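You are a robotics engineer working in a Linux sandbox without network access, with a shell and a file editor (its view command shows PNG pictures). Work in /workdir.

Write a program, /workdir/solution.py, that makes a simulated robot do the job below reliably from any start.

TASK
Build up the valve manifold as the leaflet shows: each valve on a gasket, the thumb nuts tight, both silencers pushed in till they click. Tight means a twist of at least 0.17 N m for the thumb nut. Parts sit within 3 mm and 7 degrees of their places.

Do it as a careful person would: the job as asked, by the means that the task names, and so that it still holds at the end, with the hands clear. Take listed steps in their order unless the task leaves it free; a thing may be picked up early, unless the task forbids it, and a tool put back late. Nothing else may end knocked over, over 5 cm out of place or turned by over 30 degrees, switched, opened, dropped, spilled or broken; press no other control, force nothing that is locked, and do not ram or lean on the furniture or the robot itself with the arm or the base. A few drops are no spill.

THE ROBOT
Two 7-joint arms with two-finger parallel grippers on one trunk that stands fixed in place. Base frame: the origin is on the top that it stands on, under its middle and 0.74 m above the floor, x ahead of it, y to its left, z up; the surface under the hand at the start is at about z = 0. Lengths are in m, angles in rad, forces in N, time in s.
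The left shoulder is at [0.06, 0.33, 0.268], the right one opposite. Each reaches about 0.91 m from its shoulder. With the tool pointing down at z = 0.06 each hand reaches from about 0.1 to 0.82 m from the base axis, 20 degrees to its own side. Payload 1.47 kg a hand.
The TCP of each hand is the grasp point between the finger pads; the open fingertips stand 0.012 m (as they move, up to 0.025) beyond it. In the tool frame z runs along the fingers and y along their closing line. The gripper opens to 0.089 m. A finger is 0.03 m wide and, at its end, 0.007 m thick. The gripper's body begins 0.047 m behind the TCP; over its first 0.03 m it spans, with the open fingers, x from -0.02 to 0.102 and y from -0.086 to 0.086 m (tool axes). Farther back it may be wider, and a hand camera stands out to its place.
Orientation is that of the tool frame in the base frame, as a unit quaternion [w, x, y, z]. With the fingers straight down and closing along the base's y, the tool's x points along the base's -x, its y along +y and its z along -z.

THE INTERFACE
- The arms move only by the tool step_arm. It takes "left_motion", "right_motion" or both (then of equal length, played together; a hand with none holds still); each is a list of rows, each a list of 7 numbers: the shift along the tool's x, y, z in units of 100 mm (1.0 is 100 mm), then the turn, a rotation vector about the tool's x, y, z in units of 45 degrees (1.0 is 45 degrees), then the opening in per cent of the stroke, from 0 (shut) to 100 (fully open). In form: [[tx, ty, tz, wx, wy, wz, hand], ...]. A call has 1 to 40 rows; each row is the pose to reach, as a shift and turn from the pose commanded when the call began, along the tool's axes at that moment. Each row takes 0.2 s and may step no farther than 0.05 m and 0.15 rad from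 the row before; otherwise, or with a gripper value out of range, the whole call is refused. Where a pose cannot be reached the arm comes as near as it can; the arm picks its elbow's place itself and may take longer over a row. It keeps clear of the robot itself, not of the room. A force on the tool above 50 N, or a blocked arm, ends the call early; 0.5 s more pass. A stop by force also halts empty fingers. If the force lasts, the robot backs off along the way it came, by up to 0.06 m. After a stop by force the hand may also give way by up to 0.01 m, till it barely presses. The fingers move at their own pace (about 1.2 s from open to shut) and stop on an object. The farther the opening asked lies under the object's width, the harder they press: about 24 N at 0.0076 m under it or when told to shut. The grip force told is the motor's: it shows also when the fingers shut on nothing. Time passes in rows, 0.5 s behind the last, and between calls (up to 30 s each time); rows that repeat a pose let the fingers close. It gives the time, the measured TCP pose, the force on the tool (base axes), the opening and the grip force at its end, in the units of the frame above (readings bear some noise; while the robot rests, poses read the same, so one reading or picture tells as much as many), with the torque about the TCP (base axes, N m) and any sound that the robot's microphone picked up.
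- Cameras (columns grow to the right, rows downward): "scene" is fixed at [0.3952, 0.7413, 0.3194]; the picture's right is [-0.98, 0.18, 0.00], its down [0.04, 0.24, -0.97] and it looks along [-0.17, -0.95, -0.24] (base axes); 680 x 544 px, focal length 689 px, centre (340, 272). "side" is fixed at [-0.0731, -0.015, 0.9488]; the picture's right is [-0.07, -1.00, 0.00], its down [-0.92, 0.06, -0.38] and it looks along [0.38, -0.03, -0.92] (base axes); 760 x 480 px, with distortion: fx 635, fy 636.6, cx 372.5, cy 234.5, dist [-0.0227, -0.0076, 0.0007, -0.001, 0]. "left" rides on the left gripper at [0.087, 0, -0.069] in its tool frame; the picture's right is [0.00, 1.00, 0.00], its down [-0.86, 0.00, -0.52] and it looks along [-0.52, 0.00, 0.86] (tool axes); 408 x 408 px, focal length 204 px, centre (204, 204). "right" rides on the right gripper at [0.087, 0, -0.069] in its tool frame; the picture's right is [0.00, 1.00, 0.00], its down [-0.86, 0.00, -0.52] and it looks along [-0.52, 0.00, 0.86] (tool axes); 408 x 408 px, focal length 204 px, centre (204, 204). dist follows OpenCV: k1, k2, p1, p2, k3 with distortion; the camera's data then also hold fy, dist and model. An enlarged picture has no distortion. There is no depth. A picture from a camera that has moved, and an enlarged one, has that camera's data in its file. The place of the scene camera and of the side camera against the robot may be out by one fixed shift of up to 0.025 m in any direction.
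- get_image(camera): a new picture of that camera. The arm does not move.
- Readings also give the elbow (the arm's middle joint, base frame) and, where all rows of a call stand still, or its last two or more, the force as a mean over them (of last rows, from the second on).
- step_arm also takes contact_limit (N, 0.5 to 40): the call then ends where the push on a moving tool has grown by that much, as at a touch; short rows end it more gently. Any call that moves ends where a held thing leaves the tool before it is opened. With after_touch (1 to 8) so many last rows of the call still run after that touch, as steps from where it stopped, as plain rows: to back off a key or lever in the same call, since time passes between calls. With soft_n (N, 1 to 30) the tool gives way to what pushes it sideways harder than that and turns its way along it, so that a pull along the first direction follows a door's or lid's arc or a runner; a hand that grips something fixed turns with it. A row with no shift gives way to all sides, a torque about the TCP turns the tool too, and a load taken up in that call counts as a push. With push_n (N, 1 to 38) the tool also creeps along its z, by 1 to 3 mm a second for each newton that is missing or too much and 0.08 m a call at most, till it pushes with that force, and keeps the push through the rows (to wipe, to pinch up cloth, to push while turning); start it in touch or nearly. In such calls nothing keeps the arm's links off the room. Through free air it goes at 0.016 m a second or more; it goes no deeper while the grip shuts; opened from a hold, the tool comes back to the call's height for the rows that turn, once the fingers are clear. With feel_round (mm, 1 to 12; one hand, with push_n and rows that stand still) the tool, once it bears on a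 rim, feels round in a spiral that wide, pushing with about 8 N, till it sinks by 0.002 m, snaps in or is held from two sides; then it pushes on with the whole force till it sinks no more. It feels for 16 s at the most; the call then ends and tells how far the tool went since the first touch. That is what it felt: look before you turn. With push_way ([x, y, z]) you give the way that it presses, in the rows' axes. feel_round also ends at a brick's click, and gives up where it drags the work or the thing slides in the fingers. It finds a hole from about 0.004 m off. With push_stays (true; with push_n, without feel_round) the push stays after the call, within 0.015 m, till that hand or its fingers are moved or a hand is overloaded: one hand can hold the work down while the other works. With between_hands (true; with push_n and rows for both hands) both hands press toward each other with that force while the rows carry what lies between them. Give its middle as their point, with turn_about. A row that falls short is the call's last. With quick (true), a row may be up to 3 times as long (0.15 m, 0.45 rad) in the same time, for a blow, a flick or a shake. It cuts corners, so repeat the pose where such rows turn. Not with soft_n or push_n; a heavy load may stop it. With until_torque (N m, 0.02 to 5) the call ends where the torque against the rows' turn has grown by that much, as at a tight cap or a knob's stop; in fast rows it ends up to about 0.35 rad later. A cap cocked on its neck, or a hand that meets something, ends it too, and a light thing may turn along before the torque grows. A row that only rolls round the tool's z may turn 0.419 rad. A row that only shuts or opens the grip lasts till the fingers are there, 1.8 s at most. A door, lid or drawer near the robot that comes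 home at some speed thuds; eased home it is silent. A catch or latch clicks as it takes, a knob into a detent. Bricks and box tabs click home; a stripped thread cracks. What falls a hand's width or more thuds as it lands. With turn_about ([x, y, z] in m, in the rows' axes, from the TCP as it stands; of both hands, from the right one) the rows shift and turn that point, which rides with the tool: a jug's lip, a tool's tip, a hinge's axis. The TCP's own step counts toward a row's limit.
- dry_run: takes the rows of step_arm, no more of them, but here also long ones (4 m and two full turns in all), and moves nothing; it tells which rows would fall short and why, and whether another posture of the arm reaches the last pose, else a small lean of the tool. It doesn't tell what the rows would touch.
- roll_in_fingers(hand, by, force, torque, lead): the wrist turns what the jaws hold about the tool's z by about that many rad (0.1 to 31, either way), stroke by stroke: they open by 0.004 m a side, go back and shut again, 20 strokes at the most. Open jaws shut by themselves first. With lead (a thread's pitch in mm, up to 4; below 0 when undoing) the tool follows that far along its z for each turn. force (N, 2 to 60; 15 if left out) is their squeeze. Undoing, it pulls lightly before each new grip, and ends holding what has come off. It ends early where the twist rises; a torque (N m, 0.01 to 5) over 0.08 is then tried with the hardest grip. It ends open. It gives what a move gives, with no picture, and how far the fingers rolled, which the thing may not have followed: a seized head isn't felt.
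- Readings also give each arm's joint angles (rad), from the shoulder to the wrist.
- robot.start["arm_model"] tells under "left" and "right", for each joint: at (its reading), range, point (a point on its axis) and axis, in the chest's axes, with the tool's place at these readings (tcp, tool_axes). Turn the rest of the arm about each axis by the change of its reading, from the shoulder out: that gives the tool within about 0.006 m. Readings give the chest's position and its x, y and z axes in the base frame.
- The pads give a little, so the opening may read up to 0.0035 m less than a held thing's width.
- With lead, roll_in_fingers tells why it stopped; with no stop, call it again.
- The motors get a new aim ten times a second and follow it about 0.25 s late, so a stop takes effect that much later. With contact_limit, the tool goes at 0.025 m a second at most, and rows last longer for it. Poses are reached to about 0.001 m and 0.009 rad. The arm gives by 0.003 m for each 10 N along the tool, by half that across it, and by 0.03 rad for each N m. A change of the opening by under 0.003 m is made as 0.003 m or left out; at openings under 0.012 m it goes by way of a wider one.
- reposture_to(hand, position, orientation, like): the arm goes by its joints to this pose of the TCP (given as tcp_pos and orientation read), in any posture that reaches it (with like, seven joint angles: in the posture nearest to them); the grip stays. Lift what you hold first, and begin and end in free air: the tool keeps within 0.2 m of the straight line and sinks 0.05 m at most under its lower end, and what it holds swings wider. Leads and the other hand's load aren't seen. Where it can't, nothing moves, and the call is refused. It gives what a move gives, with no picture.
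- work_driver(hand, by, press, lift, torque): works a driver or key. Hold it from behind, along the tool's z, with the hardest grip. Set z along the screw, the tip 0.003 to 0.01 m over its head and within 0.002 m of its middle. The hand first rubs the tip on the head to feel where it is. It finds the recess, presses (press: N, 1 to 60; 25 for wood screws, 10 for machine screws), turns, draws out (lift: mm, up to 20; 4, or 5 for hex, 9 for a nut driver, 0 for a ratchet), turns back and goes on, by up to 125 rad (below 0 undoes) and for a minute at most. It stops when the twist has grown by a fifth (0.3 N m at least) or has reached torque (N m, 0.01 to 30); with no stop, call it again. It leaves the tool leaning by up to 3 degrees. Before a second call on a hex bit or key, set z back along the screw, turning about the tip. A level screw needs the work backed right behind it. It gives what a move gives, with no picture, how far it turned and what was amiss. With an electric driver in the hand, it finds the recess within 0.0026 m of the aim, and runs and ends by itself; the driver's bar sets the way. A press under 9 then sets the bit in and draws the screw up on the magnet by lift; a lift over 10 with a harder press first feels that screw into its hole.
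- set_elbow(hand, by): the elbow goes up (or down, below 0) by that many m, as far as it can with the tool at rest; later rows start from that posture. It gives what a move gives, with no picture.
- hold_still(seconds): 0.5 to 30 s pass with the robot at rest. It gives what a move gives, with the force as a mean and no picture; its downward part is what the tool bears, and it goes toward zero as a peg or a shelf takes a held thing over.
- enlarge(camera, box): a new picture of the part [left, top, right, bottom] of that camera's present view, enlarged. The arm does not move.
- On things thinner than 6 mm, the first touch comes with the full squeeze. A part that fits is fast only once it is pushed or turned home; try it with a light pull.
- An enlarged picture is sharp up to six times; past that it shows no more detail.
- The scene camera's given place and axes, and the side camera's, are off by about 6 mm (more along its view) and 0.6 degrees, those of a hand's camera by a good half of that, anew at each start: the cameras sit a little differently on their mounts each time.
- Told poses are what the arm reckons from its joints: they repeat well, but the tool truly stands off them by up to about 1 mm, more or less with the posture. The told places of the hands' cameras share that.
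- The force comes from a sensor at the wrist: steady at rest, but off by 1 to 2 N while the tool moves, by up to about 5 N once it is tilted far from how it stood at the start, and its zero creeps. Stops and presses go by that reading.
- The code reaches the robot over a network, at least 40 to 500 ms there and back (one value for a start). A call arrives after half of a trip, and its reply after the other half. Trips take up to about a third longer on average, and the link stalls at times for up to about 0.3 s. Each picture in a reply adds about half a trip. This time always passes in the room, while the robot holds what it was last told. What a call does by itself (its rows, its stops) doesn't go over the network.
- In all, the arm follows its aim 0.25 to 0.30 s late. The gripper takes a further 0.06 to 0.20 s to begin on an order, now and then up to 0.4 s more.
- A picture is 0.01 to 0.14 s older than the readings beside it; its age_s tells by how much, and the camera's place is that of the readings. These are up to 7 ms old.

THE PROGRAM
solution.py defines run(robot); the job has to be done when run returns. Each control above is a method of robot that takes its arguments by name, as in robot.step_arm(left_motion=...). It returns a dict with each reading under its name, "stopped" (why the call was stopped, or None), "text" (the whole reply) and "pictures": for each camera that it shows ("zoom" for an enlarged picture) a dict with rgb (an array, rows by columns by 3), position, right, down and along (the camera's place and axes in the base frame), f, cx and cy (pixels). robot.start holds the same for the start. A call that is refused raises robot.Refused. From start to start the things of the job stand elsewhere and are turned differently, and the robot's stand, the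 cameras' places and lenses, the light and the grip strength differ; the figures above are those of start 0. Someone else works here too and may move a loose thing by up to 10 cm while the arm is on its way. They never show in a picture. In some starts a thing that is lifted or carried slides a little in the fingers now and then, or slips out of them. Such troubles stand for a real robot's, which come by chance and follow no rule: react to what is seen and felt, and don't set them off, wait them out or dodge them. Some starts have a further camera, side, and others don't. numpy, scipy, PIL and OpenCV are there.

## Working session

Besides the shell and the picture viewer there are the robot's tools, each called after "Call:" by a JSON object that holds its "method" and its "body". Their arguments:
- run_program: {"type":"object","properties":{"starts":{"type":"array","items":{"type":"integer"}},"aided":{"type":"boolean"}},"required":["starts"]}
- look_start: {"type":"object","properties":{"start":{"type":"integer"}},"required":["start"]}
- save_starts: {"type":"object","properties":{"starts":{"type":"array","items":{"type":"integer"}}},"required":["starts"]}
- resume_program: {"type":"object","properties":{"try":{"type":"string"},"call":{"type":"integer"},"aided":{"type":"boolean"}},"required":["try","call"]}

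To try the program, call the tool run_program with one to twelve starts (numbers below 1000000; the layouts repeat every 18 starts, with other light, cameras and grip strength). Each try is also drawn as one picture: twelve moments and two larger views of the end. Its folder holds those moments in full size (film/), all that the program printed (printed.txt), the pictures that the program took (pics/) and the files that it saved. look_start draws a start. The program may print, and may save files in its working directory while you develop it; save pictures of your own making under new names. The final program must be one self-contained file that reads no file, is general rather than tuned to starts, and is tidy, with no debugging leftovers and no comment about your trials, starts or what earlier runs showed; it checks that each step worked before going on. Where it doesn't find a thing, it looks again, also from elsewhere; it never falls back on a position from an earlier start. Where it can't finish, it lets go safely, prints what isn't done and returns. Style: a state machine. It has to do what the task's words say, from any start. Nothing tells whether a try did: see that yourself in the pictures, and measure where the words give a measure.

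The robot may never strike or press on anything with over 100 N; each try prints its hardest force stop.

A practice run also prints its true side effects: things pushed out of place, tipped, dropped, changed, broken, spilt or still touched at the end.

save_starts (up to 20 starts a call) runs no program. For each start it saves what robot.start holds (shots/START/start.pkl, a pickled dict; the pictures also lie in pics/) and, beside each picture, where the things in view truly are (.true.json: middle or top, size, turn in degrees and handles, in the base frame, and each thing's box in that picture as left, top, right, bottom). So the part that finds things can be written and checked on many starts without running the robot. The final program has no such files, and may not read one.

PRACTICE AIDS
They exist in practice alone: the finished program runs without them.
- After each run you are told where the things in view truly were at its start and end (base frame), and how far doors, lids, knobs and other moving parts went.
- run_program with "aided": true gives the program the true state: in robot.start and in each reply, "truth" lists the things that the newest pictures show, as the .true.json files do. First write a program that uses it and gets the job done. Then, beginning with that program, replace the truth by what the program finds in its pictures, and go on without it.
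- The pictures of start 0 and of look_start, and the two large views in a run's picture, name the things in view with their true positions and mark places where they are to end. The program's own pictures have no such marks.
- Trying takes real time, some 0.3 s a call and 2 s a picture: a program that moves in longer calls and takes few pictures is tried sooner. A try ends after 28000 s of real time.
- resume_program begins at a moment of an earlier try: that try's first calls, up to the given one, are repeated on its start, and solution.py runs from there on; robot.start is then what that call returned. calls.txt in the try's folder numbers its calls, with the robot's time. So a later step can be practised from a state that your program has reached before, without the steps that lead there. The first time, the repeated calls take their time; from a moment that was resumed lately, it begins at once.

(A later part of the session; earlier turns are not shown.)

Call:
{"method": "run_program", "body": {"starts": [144,145,146,147,148,149,150,151,152]}}

```text
start 144: the program ran to its end; ended at 1494 s after 831 calls; force stops 0; side effects: none; picture: runs/046_start144/film.png
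truly, at the start (base frame, m): valve gasket middle [0.268, 0.276, 0.019], turned -90.0 degrees; solenoid valve middle [0.367, 0.168, 0.019], turned -90.0 degrees; valve gasket middle [0.268, 0.222, 0.019], turned -90.0 degrees; solenoid valve middle [0.367, 0.276, 0.019], turned -90.0 degrees; valve gasket middle [0.268, 0.168, 0.019], turned -90.0 degrees; solenoid valve middle [0.367, 0.222, 0.019], turned -90.0 degrees; thumb nut middle [0.261, -0.252, 0.013], turned 91.0 degrees; thumb nut middle [0.287, -0.29, 0.013], turned -3.0 degrees; thumb nut middle [0.263, -0.36, 0.013], turned 91.0 degrees; silencer middle [0.331, -0.275, 0.033], turned 91.0 degrees; silencer middle [0.332, -0.335, 0.033], turned 91.0 degrees; leaflet middle [0.538, -0.04, 0.133], turned -90.0 degrees; grey valve tray middle [0.323, 0.222, 0.009], turned -90.0 degrees; valve manifold middle [0.303, -0.04, 0.038], turned -90.0 degrees; yellow parts tray middle [0.297, -0.306, 0.011], turned -89.0 degrees
truly, at the end (base frame, m): valve gasket middle [0.302, -0.09, 0.034], turned -90.0 degrees; solenoid valve middle [0.315, 0.009, 0.05], turned -90.0 degrees; valve gasket middle [0.303, -0.041, 0.034], turned -90.0 degrees; solenoid valve middle [0.315, -0.04, 0.05], turned -90.0 degrees; valve gasket middle [0.304, 0.009, 0.034], turned -90.0 degrees; solenoid valve middle [0.314, -0.09, 0.05], turned -90.0 degrees; thumb nut middle [0.303, -0.04, 0.072], turned 98.0 degrees; thumb nut middle [0.303, 0.01, 0.072], turned 11.0 degrees; thumb nut middle [0.303, -0.09, 0.072], turned 115.0 degrees; silencer middle [0.303, 0.064, 0.044], turned 137.0 degrees; silencer middle [0.303, -0.144, 0.044], turned 123.0 degrees; orange t-shirt middle [0.302, 0.491, 0.04], its own corners (two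 of the hem, then the upper outer ends) [[0.346, 0.432, 0.006], [0.298, 0.468, 0.005], [0.308, 0.59, 0.005], [0.385, 0.452, 0.005]], the middle of its top edge [0.295, 0.516, 0.061], 17% lying open; blue t-shirt middle [0.302, -0.569, 0.04], its own corners (two of the hem, then the upper outer ends) [[0.347, -0.628, 0.006], [0.298, -0.592, 0.005], [0.309, -0.47, 0.005], [0.385, -0.608, 0.005]], the middle of its top edge [0.295, -0.544, 0.061], 17% lying open; shirt basket middle [0.3, 0.495, 0.025], turned -90.0 degrees; shirt basket middle [0.3, -0.565, 0.025], turned -90.0 degrees; yellow parts tray middle [0.297, -0.306, 0.011], turned -89.0 degrees
The manifold is built.

start 145: the program ran to its end; ended at 1446 s after 828 calls; force stops 0; side effects: none; picture: runs/046_start145/film.png
truly, at the start (base frame, m): valve gasket middle [0.266, 0.178, 0.019], turned -90.0 degrees; solenoid valve middle [0.366, 0.07, 0.019], turned -90.0 degrees; valve gasket middle [0.267, 0.124, 0.019], turned -90.0 degrees; solenoid valve middle [0.365, 0.178, 0.019], turned -90.0 degrees; valve gasket middle [0.267, 0.07, 0.019], turned -90.0 degrees; solenoid valve middle [0.366, 0.124, 0.019], turned -90.0 degrees; thumb nut middle [0.264, -0.347, 0.013], turned 93.0 degrees; thumb nut middle [0.277, -0.392, 0.013], turned 51.0 degrees; thumb nut middle [0.269, -0.455, 0.013], turned 93.0 degrees; silencer middle [0.319, -0.351, 0.013], turned -148.0 degrees; silencer middle [0.338, -0.428, 0.033], turned 93.0 degrees; leaflet middle [0.538, -0.14, 0.133], turned -90.0 degrees; valve manifold middle [0.303, -0.14, 0.038], turned -90.0 degrees; blue t-shirt middle [0.302, -0.669, 0.04], its own corners (two of the hem, then the upper outer ends)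 [[0.347, -0.728, 0.006], [0.299, -0.692, 0.005], [0.309, -0.57, 0.005], [0.385, -0.708, 0.005]], the middle of its top edge [0.295, -0.644, 0.061], 17% lying open; yellow parts tray middle [0.302, -0.4, 0.011], turned -87.0 degrees; folded blue t-shirt middle [0.553, -0.633, 0.031], turned -89.0 degrees
truly, at the end (base frame, m): valve gasket middle [0.303, -0.19, 0.034], turned -90.0 degrees; solenoid valve middle [0.314, -0.089, 0.05], turned -89.0 degrees; valve gasket middle [0.303, -0.14, 0.034], turned -90.0 degrees; solenoid valve middle [0.314, -0.14, 0.05], turned -90.0 degrees; valve gasket middle [0.303, -0.09, 0.034], turned -89.0 degrees; solenoid valve middle [0.314, -0.191, 0.05], turned -90.0 degrees; thumb nut middle [0.303, -0.19, 0.072], turned 97.0 degrees; thumb nut middle [0.303, -0.14, 0.072], turned 65.0 degrees; thumb nut middle [0.303, -0.09, 0.072], turned 137.0 degrees; silencer middle [0.302, -0.244, 0.044], turned -16.0 degrees; silencer middle [0.303, -0.036, 0.044], turned 168.0 degrees; orange t-shirt middle [0.302, 0.391, 0.04], its own corners (two of the hem, then the upper outer ends) [[0.346, 0.332, 0.006], [0.298, 0.368, 0.005], [0.308, 0.49, 0.005], [0.385, 0.352, 0.005]], the middle of its top edge [0.295, 0.416, 0.061], 17% lying open; shirt basket middle [0.3, 0.395, 0.025], turned -90.0 degrees; yellow parts tray middle [0.301, -0.4, 0.011], turned -87.0 degrees; blue t-shirt middle [0.302, -0.669, 0.04], its own corners (two of the hem, then the upper outer ends) [[0.347, -0.728, 0.006], [0.299, -0.692, 0.005], [0.309, -0.57, 0.005], [0.385, -0.708, 0.005]], the middle of its top edge [0.295, -0.644, 0.061], 17% lying open; shirt basket middle [0.3, -0.665, 0.025], turned -90.0 degrees
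The manifold is built.

start 146: the program ran to its end; ended at 1340 s after 836 calls; force stops 0; side effects: none; picture: runs/046_start146/film.png
truly, at the start (base frame, m): valve gasket middle [0.268, 0.376, 0.019], turned -90.0 degrees; solenoid valve middle [0.367, 0.268, 0.019], turned -90.0 degrees; valve gasket middle [0.268, 0.322, 0.019], turned -90.0 degrees; solenoid valve middle [0.367, 0.376, 0.019], turned -90.0 degrees; valve gasket middle [0.268, 0.268, 0.019], turned -90.0 degrees; solenoid valve middle [0.367, 0.322, 0.019], turned -90.0 degrees; thumb nut middle [0.278, -0.146, 0.013], turned 162.0 degrees; thumb nut middle [0.254, -0.195, 0.013], turned 162.0 degrees; thumb nut middle [0.33, -0.257, 0.013], turned -64.0 degrees; silencer middle [0.354, -0.158, 0.013], turned -96.0 degrees; silencer middle [0.327, -0.208, 0.013], turned 15.0 degrees; leaflet middle [0.538, 0.06, 0.133], turned -90.0 degrees; grey valve tray middle [0.323, 0.322, 0.009], turned -90.0 degrees; valve manifold middle [0.303, 0.06, 0.038], turned -90.0 degrees; yellow parts tray middle [0.303, -0.202, 0.011], turned -90.0 degrees; folded blue t-shirt middle [0.553, -0.433, 0.031], turned -89.0 degrees
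truly, at the end (base frame, m): valve gasket middle [0.303, 0.059, 0.034], turned -90.0 degrees; solenoid valve middle [0.314, 0.11, 0.05], turned -90.0 degrees; valve gasket middle [0.303, 0.009, 0.034], turned -91.0 degrees; solenoid valve middle [0.314, 0.06, 0.05], turned -90.0 degrees; valve gasket middle [0.303, 0.109, 0.034], turned -90.0 degrees; solenoid valve middle [0.314, 0.009, 0.05], turned -90.0 degrees; thumb nut middle [0.303, 0.11, 0.072], turned 133.0 degrees; thumb nut middle [0.303, 0.01, 0.072], turned 175.0 degrees; thumb nut middle [0.303, 0.06, 0.072], turned -102.0 degrees; silencer middle [0.303, 0.164, 0.044], turned -47.0 degrees; silencer middle [0.303, -0.044, 0.044], turned -94.0 degrees; blue t-shirt middle [0.302, -0.469, 0.04], its own corners (two of the hem, then the upper outer ends) [[0.347, -0.528, 0.006], [0.298, -0.492, 0.005], [0.309, -0.37, 0.005], [0.385, -0.508, 0.005]], the middle of its top edge [0.295, -0.444, 0.061], 17% lying open; shirt basket middle [0.3, -0.465, 0.025], turned -90.0 degrees; orange t-shirt middle [0.301, 0.591, 0.04], its own corners (two of the hem, then the upper outer ends) [[0.346, 0.532, 0.006], [0.298, 0.568, 0.005], [0.308, 0.69, 0.005], [0.385, 0.552, 0.005]], the middle of its top edge [0.295, 0.616, 0.061], 17% lying open; grey valve tray middle [0.323, 0.322, 0.009], turned -90.0 degrees; shirt basket middle [0.3, 0.595, 0.025], turned -90.0 degrees
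The manifold is built.

start 147: the program ran to its end; ended at 1542 s after 862 calls; force stops 0; side effects: none; picture: runs/046_start147/film.png
truly, at the start (base frame, m): valve gasket middle [0.201, 0.313, 0.019], turned -85.0 degrees; solenoid valve middle [0.309, 0.213, 0.019], turned -85.0 degrees; valve gasket middle [0.206, 0.259, 0.019], turned -85.0 degrees; solenoid valve middle [0.3, 0.321, 0.019], turned -85.0 degrees; valve gasket middle [0.21, 0.205, 0.019], turned -85.0 degrees; solenoid valve middle [0.304, 0.267, 0.019], turned -85.0 degrees; thumb nut middle [0.247, -0.201, 0.013], turned -31.0 degrees; thumb nut middle [0.219, -0.247, 0.013], turned 89.0 degrees; thumb nut middle [0.231, -0.294, 0.013], turned 116.0 degrees; silencer middle [0.263, -0.242, 0.013], turned 105.0 degrees; silencer middle [0.3, -0.262, 0.013], turned 116.0 degrees; leaflet middle [0.488, 0.01, 0.133], turned -90.0 degrees; grey valve tray middle [0.26, 0.263, 0.009], turned -85.0 degrees; yellow parts tray middle [0.254, -0.248, 0.011], turned -91.0 degrees; folded blue t-shirt middle [0.503, -0.483, 0.031], turned -89.0 degrees; valve manifold middle [0.253, 0.01, 0.038], turned -90.0 degrees
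truly, at the end (base frame, m): valve gasket middle [0.253, -0.04, 0.034], turned -90.0 degrees; solenoid valve middle [0.265, 0.06, 0.05], turned -89.0 degrees; valve gasket middle [0.253, 0.01, 0.034], turned -90.0 degrees; solenoid valve middle [0.263, 0.01, 0.05], turned -90.0 degrees; valve gasket middle [0.253, 0.06, 0.034], turned -89.0 degrees; solenoid valve middle [0.265, -0.04, 0.05], turned -90.0 degrees; thumb nut middle [0.253, -0.04, 0.072], turned 33.0 degrees; thumb nut middle [0.253, 0.06, 0.072], turned 87.0 degrees; thumb nut middle [0.253, 0.01, 0.072], turned 133.0 degrees; silencer middle [0.253, 0.114, 0.044], turned 67.0 degrees; silencer middle [0.253, -0.094, 0.044], turned -61.0 degrees; blue t-shirt middle [0.252, -0.519, 0.04], its own corners (two of the hem, then the upper outer ends) [[0.297, -0.578, 0.006], [0.248, -0.542, 0.005], [0.259, -0.42, 0.005], [0.335, -0.558, 0.005]], the middle of its top edge [0.245, -0.494, 0.061], 17% lying open; orange t-shirt middle [0.251, 0.541, 0.04], its own corners (two of the hem, then the upper outer ends) [[0.296, 0.482, 0.006], [0.248, 0.518, 0.005], [0.258, 0.64, 0.005], [0.335, 0.502, 0.005]], the middle of its top edge [0.245, 0.566, 0.061], 17% lying open; shirt basket middle [0.25, -0.515, 0.025], turned -90.0 degrees; shirt basket middle [0.25, 0.545, 0.025], turned -90.0 degrees; folded blue t-shirt middle [0.503, -0.483, 0.031], turned -89.0 degrees
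The manifold is built.

start 148: the program ran to its end; ended at 1403 s after 806 calls; force stops 0; side effects: none; picture: runs/046_start148/film.png
truly, at the start (base frame, m): valve gasket middle [0.268, 0.276, 0.019], turned -90.0 degrees; solenoid valve middle [0.367, 0.168, 0.019], turned -90.0 degrees; valve gasket middle [0.268, 0.222, 0.019], turned -90.0 degrees; solenoid valve middle [0.367, 0.276, 0.019], turned -90.0 degrees; valve gasket middle [0.268, 0.168, 0.019], turned -90.0 degrees; solenoid valve middle [0.367, 0.222, 0.019], turned -90.0 degrees; thumb nut middle [0.286, -0.248, 0.013], turned -142.0 degrees; thumb nut middle [0.268, -0.302, 0.013], turned 90.0 degrees; thumb nut middle [0.268, -0.356, 0.013], turned 90.0 degrees; silencer middle [0.338, -0.272, 0.033], turned 90.0 degrees; silencer middle [0.338, -0.332, 0.033], turned 90.0 degrees; leaflet middle [0.543, -0.042, 0.133], turned -91.0 degrees; yellow parts tray middle [0.303, -0.302, 0.011], turned -90.0 degrees; grey valve tray middle [0.323, 0.222, 0.009], turned -90.0 degrees; valve manifold middle [0.303, -0.04, 0.038], turned -90.0 degrees
truly, at the end (base frame, m): valve gasket middle [0.302, -0.09, 0.034], turned -88.0 degrees; solenoid valve middle [0.314, 0.01, 0.05], turned -90.0 degrees; valve gasket middle [0.303, -0.04, 0.034], turned -90.0 degrees; solenoid valve middle [0.313, -0.039, 0.05], turned -89.0 degrees; valve gasket middle [0.303, 0.01, 0.034], turned -90.0 degrees; solenoid valve middle [0.314, -0.09, 0.05], turned -90.0 degrees; thumb nut middle [0.303, 0.01, 0.072], turned -129.0 degrees; thumb nut middle [0.303, -0.09, 0.072], turned 102.0 degrees; thumb nut middle [0.303, -0.04, 0.072], turned 116.0 degrees; silencer middle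 [0.303, 0.064, 0.044], turned 137.0 degrees; silencer middle [0.303, -0.144, 0.044], turned 136.0 degrees; orange t-shirt middle [0.302, 0.491, 0.04], its own corners (two of the hem, then the upper outer ends) [[0.346, 0.432, 0.006], [0.298, 0.468, 0.005], [0.308, 0.59, 0.005], [0.385, 0.452, 0.005]], the middle of its top edge [0.295, 0.516, 0.061], 17% lying open; blue t-shirt middle [0.302, -0.569, 0.04], its own corners (two of the hem, then the upper outer ends) [[0.347, -0.628, 0.006], [0.298, -0.592, 0.005], [0.309, -0.47, 0.005], [0.385, -0.608, 0.005]], the middle of its top edge [0.295, -0.544, 0.061], 17% lying open; shirt basket middle [0.3, 0.495, 0.025], turned -90.0 degrees; shirt basket middle [0.3, -0.565, 0.025], turned -90.0 degrees; yellow parts tray middle [0.303, -0.302, 0.011], turned -90.0 degrees
The manifold is built.

start 149: the program ran to its end; ended at 8852 s after 4475 calls; force stops 0; side effects: none; picture: runs/046_start149/film.png
truly, at the start (base frame, m): valve gasket middle [0.258, 0.322, 0.019], turned -91.0 degrees; solenoid valve middle [0.355, 0.212, 0.019], turned -91.0 degrees; valve gasket middle [0.257, 0.268, 0.019], turned -91.0 degrees; solenoid valve middle [0.357, 0.32, 0.019], turned -91.0 degrees; valve gasket middle [0.256, 0.214, 0.019], turned -91.0 degrees; solenoid valve middle [0.356, 0.266, 0.019], turned -91.0 degrees; thumb nut middle [0.255, -0.2, 0.013], turned 93.0 degrees; thumb nut middle [0.258, -0.254, 0.013], turned 93.0 degrees; thumb nut middle [0.335, -0.301, 0.013], turned -5.0 degrees; silencer middle [0.294, -0.284, 0.013], turned 120.0 degrees; silencer middle [0.316, -0.195, 0.013], turned 51.0 degrees; leaflet middle [0.545, 0.026, 0.133], turned -92.0 degrees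; grey valve tray middle [0.312, 0.267, 0.009], turned -91.0 degrees; valve manifold middle [0.303, 0.01, 0.038], turned -90.0 degrees; yellow parts tray middle [0.293, -0.252, 0.011], turned -87.0 degrees
truly, at the end (base frame, m): valve gasket middle [0.303, -0.04, 0.034], turned -90.0 degrees; solenoid valve middle [0.313, 0.06, 0.05], turned -90.0 degrees; valve gasket middle [0.303, 0.009, 0.034], turned -90.0 degrees; solenoid valve middle [0.314, 0.009, 0.05], turned -90.0 degrees; valve gasket middle [0.303, 0.06, 0.034], turned -90.0 degrees; solenoid valve middle [0.314, -0.04, 0.05], turned -90.0 degrees; thumb nut middle [0.303, 0.06, 0.072], turned 108.0 degrees; thumb nut middle [0.303, 0.01, 0.072], turned 110.0 degrees; thumb nut middle [0.303, -0.04, 0.072], turned -72.0 degrees; silencer middle [0.303, 0.114, 0.044], turned 102.0 degrees; silencer middle [0.116, -0.226, 0.008], turned -90.0 degrees; blue t-shirt middle [0.302, -0.519, 0.04], its own corners (two of the hem, then the upper outer ends) [[0.346, -0.578, 0.006], [0.298, -0.542, 0.005], [0.309, -0.42, 0.005], [0.385, -0.558, 0.005]], the middle of its top edge [0.295, -0.494, 0.061], 17% lying open; orange t-shirt middle [0.302, 0.541, 0.04], its own corners (two of the hem, then the upper outer ends) [[0.346, 0.482, 0.006], [0.298, 0.518, 0.005], [0.309, 0.64, 0.005], [0.385, 0.502, 0.005]], the middle of its top edge [0.295, 0.566, 0.061], 17% lying open; shirt basket middle [0.3, -0.515, 0.025], turned -90.0 degrees; shirt basket middle [0.3, 0.545, 0.025], turned -90.0 degrees; grey valve tray middle [0.312, 0.267, 0.009], turned -91.0 degrees
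PICK: the green valve didn't come up in the fingers
PICK: the fingers didn't close on the silencer
CARRY: the right hand was stopped: stopped (right hand): the held thing left the tool; the commanded pose is now the measured one
FIND: no silencer is to be seen
FIND: no silencer is to be seen
FIND: no silencer is to be seen
FIND: no silencer is to be seen
FIND: no silencer is to be seen
FIND: no silencer is to be seen
FIND: no silencer is to be seen
PICK: the fingers didn't close on the silencer
FIND: no silencer is to be seen
PICK: the fingers met something on their way down to the silencer
FIND: no silencer is to be seen
Not done: silencer in the right exhaust

start 150: the program ran to its end; ended at 1379 s after 856 calls; force stops 0; side effects: none; picture: runs/046_start150/film.png
truly, at the start (base frame, m): valve gasket middle [0.262, 0.338, 0.019], turned -94.0 degrees; solenoid valve middle [0.354, 0.224, 0.019], turned -94.0 degrees; valve gasket middle [0.259, 0.284, 0.019], turned -94.0 degrees; solenoid valve middle [0.361, 0.332, 0.019], turned -94.0 degrees; valve gasket middle [0.255, 0.23, 0.019], turned -94.0 degrees; solenoid valve middle [0.357, 0.278, 0.019], turned -94.0 degrees; thumb nut middle [0.268, -0.198, 0.013], turned 90.0 degrees; thumb nut middle [0.268, -0.252, 0.013], turned 90.0 degrees; thumb nut middle [0.268, -0.306, 0.013], turned 90.0 degrees; silencer middle [0.319, -0.204, 0.013], turned 12.0 degrees; silencer middle [0.335, -0.244, 0.013], turned 170.0 degrees; leaflet middle [0.538, 0.01, 0.133], turned -90.0 degrees; yellow parts tray middle [0.303, -0.252, 0.011], turned -90.0 degrees; grey valve tray middle [0.314, 0.281, 0.009], turned -94.0 degrees; valve manifold middle [0.303, 0.01, 0.038], turned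 -90.0 degrees; folded blue t-shirt middle [0.553, -0.483, 0.031], turned -89.0 degrees
truly, at the end (base frame, m): valve gasket middle [0.302, -0.04, 0.034], turned -89.0 degrees; solenoid valve middle [0.313, 0.059, 0.05], turned -90.0 degrees; valve gasket middle [0.303, 0.01, 0.034], turned -90.0 degrees; solenoid valve middle [0.314, 0.01, 0.05], turned -90.0 degrees; valve gasket middle [0.303, 0.06, 0.034], turned -88.0 degrees; solenoid valve middle [0.313, -0.039, 0.05], turned -89.0 degrees; thumb nut middle [0.303, 0.06, 0.072], turned 119.0 degrees; thumb nut middle [0.303, 0.01, 0.072], turned 97.0 degrees; thumb nut middle [0.303, -0.04, 0.072], turned 108.0 degrees; silencer middle [0.303, 0.114, 0.044], turned 69.0 degrees; silencer middle [0.303, -0.094, 0.044], turned 22.0 degrees; blue t-shirt middle [0.302, -0.519, 0.04], its own corners (two of the hem, then the upper outer ends) [[0.347, -0.578, 0.006], [0.298, -0.542, 0.005], [0.309, -0.42, 0.005], [0.385, -0.558, 0.005]], the middle of its top edge [0.295, -0.494, 0.061], 17% lying open; orange t-shirt middle [0.301, 0.541, 0.04], its own corners (two of the hem, then the upper outer ends) [[0.346, 0.482, 0.006], [0.298, 0.518, 0.005], [0.308, 0.64, 0.005], [0.385, 0.502, 0.005]], the middle of its top edge [0.295, 0.566, 0.061], 17% lying open; shirt basket middle [0.3, -0.515, 0.025], turned -90.0 degrees; shirt basket middle [0.3, 0.545, 0.025], turned -90.0 degrees; grey valve tray middle [0.314, 0.281, 0.009], turned -94.0 degrees
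The manifold is built.

start 151: the program ran to its end; ended at 1385 s after 867 calls; force stops 0; side effects: none; picture: runs/046_start151/film.png
truly, at the start (base frame, m): valve gasket middle [0.268, 0.276, 0.019], turned -90.0 degrees; solenoid valve middle [0.367, 0.168, 0.019], turned -90.0 degrees; valve gasket middle [0.268, 0.222, 0.019], turned -90.0 degrees; solenoid valve middle [0.367, 0.276, 0.019], turned -90.0 degrees; valve gasket middle [0.268, 0.168, 0.019], turned -90.0 degrees; solenoid valve middle [0.367, 0.222, 0.019], turned -90.0 degrees; thumb nut middle [0.256, -0.259, 0.013], turned 54.0 degrees; thumb nut middle [0.268, -0.302, 0.013], turned 90.0 degrees; thumb nut middle [0.268, -0.356, 0.013], turned 90.0 degrees; silencer middle [0.306, -0.259, 0.013], turned 114.0 degrees; silencer middle [0.328, -0.301, 0.013], turned 159.0 degrees; leaflet middle [0.538, -0.04, 0.133], turned -90.0 degrees; yellow parts tray middle [0.303, -0.302, 0.011], turned -90.0 degrees; grey valve tray middle [0.323, 0.222, 0.009], turned -90.0 degrees; valve manifold middle [0.303, -0.04, 0.038], turned -90.0 degrees; folded blue t-shirt middle [0.553, -0.533, 0.031], turned -89.0 degrees
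truly, at the end (base frame, m): valve gasket middle [0.303, -0.09, 0.034], turned -92.0 degrees; solenoid valve middle [0.315, 0.01, 0.05], turned -90.0 degrees; valve gasket middle [0.302, -0.039, 0.034], turned -89.0 degrees; solenoid valve middle [0.315, -0.041, 0.05], turned -90.0 degrees; valve gasket middle [0.303, 0.01, 0.034], turned -90.0 degrees; solenoid valve middle [0.314, -0.091, 0.05], turned -90.0 degrees; thumb nut middle [0.303, -0.09, 0.072], turned 61.0 degrees; thumb nut middle [0.303, -0.04, 0.072], turned 49.0 degrees; thumb nut middle [0.303, 0.01, 0.072], turned 116.0 degrees; silencer middle [0.303, 0.064, 0.044], turned 102.0 degrees; silencer middle [0.303, -0.144, 0.044], turned 33.0 degrees; orange t-shirt middle [0.302, 0.491, 0.04], its own corners (two of the hem, then the upper outer ends) [[0.346, 0.432, 0.006], [0.298, 0.468, 0.005], [0.308, 0.59, 0.005], [0.385, 0.452, 0.005]], the middle of its top edge [0.295, 0.516, 0.061], 17% lying open; blue t-shirt middle [0.302, -0.569, 0.04], its own corners (two of the hem, then the upper outer ends) [[0.347, -0.628, 0.006], [0.298, -0.592, 0.005], [0.309, -0.47, 0.005], [0.385, -0.608, 0.005]], the middle of its top edge [0.295, -0.544, 0.061], 17% lying open; shirt basket middle [0.3, 0.495, 0.025], turned -90.0 degrees; shirt basket middle [0.3, -0.565, 0.025], turned -90.0 degrees; yellow parts tray middle [0.303, -0.302, 0.011], turned -90.0 degrees
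The manifold is built.

start 152: the program ran to its end; ended at 1541 s after 844 calls; force stops 0; side effects: none; picture: runs/046_start152/film.png
truly, at the start (base frame, m): valve gasket middle [0.204, 0.271, 0.019], turned -88.0 degrees; solenoid valve middle [0.306, 0.166, 0.019], turned -88.0 degrees; valve gasket middle [0.206, 0.217, 0.019], turned -88.0 degrees; solenoid valve middle [0.303, 0.274, 0.019], turned -88.0 degrees; valve gasket middle [0.208, 0.163, 0.019], turned -88.0 degrees; solenoid valve middle [0.305, 0.22, 0.019], turned -88.0 degrees; thumb nut middle [0.218, -0.259, 0.013], turned 95.0 degrees; thumb nut middle [0.223, -0.313, 0.013], turned 95.0 degrees; thumb nut middle [0.287, -0.313, 0.013], turned -76.0 degrees; silencer middle [0.29, -0.276, 0.033], turned 95.0 degrees; silencer middle [0.272, -0.366, 0.013], turned -122.0 degrees; leaflet middle [0.489, -0.059, 0.133], turned -90.0 degrees; valve manifold middle [0.253, -0.04, 0.038], turned -90.0 degrees; folded blue t-shirt middle [0.503, -0.533, 0.031], turned -89.0 degrees; folded blue t-shirt middle [0.511, -0.528, 0.01], turned -91.0 degrees; grey valve tray middle [0.261, 0.219, 0.009], turned -88.0 degrees
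truly, at the end (base frame, m): valve gasket middle [0.253, -0.09, 0.034], turned -90.0 degrees; solenoid valve middle [0.265, 0.01, 0.05], turned -90.0 degrees; valve gasket middle [0.254, -0.04, 0.034], turned -90.0 degrees; solenoid valve middle [0.264, -0.04, 0.05], turned -90.0 degrees; valve gasket middle [0.253, 0.01, 0.034], turned -90.0 degrees; solenoid valve middle [0.264, -0.09, 0.05], turned -90.0 degrees; thumb nut middle [0.253, -0.09, 0.072], turned 84.0 degrees; thumb nut middle [0.253, -0.04, 0.072], turned 150.0 degrees; thumb nut middle [0.253, 0.01, 0.072], turned -61.0 degrees; silencer middle [0.253, 0.064, 0.044], turned 140.0 degrees; silencer middle [0.253, -0.144, 0.044], turned -49.0 degrees; orange t-shirt middle [0.252, 0.491, 0.04], its own corners (two of the hem, then the upper outer ends) [[0.296, 0.432, 0.006], [0.248, 0.468, 0.005], [0.259, 0.59, 0.005], [0.335, 0.452, 0.005]], the middle of its top edge [0.245, 0.516, 0.061], 17% lying open; blue t-shirt middle [0.252, -0.569, 0.04], its own corners (two of the hem, then the upper outer ends) [[0.296, -0.628, 0.006], [0.248, -0.592, 0.005], [0.259, -0.47, 0.005], [0.335, -0.608, 0.005]], the middle of its top edge [0.245, -0.544, 0.061], 17% lying open; shirt basket middle [0.25, 0.495, 0.025], turned -90.0 degrees; shirt basket middle [0.25, -0.565, 0.025], turned -90.0 degrees; yellow parts tray middle [0.257, -0.309, 0.011], turned -84.0 degrees
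PICK: the fingers didn't close on the thumb nut
The manifold is built.
```

View /workdir/runs/046_start149/film.png

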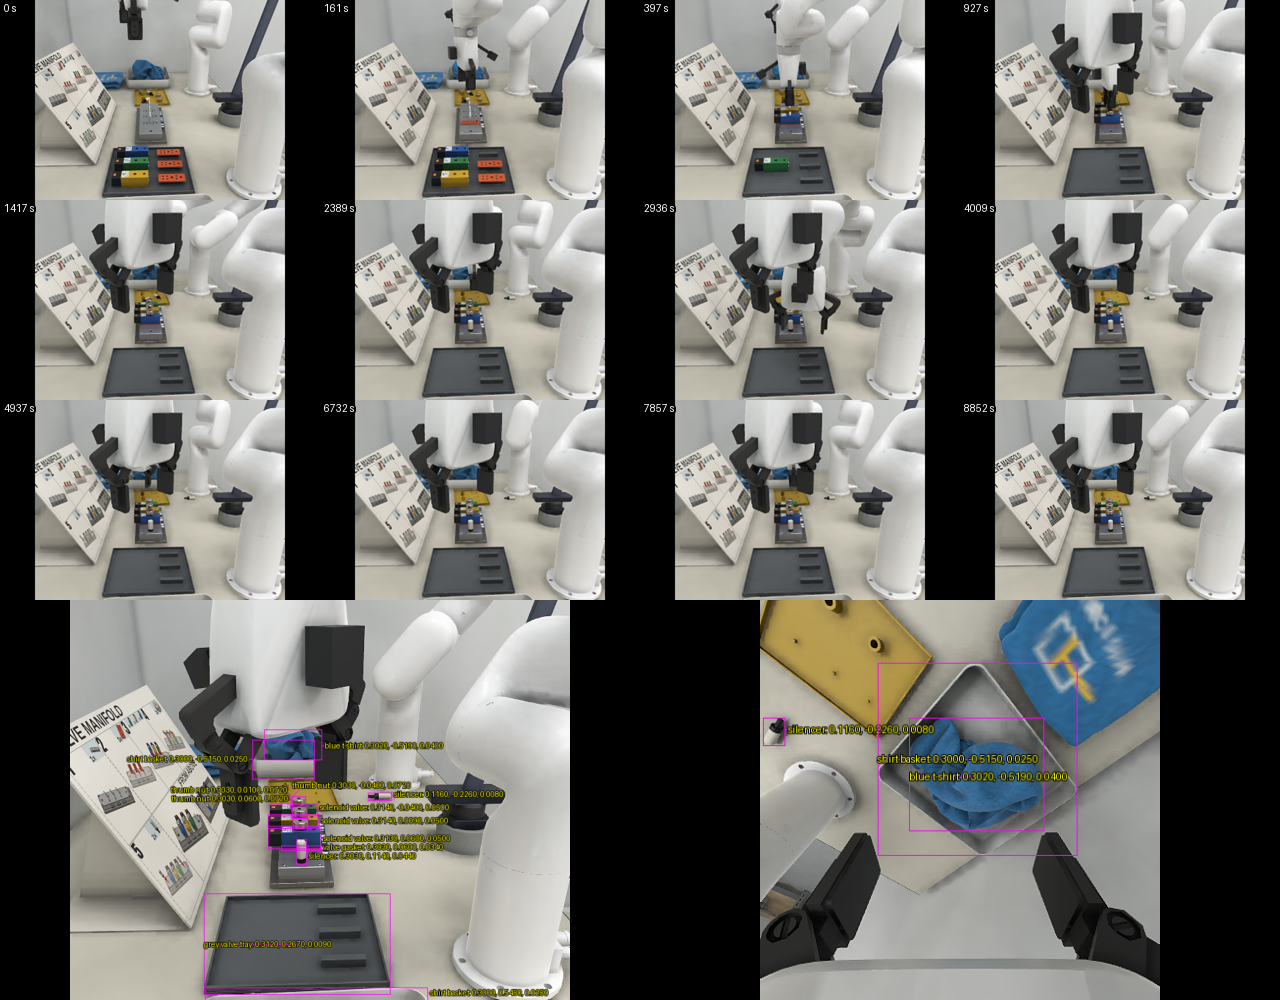

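```bash
cd /workdir && ls src && wc -l src/*.py && ls runs/046_start149 && ls runs/046_start149/pics | wc -l && cat runs/046_start149/printed.txt && head -5 runs/046_start149/calls.txt && grep -n -i "left the tool" runs/046_start149/calls.txt | head
```

```text
a_core.py
b_manifold.py
c_parts.py
d_room.py
e_job.py
  561 src/a_core.py
   79 src/b_manifold.py
  379 src/c_parts.py
  230 src/d_room.py
  531 src/e_job.py
 1780 total
calls.txt
film
film.png
pics
printed.txt
solution.py
1608
PICK: the green valve didn't come up in the fingers
PICK: the fingers didn't close on the silencer
CARRY: the right hand was stopped: stopped (right hand): the held thing left the tool; the commanded pose is now the measured one
FIND: no silencer is to be seen
FIND: no silencer is to be seen
FIND: no silencer is to be seen
FIND: no silencer is to be seen
FIND: no silencer is to be seen
FIND: no silencer is to be seen
FIND: no silencer is to be seen
PICK: the fingers didn't close on the silencer
FIND: no silencer is to be seen
PICK: the fingers met something on their way down to the silencer
FIND: no silencer is to be seen
Not done: silencer in the right exhaust
1 0.9 s step_arm
2 3.5 s reposture_to
3 3.8 s dry_run
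4 4.8 s step_arm
5 5.8 s step_arm
```

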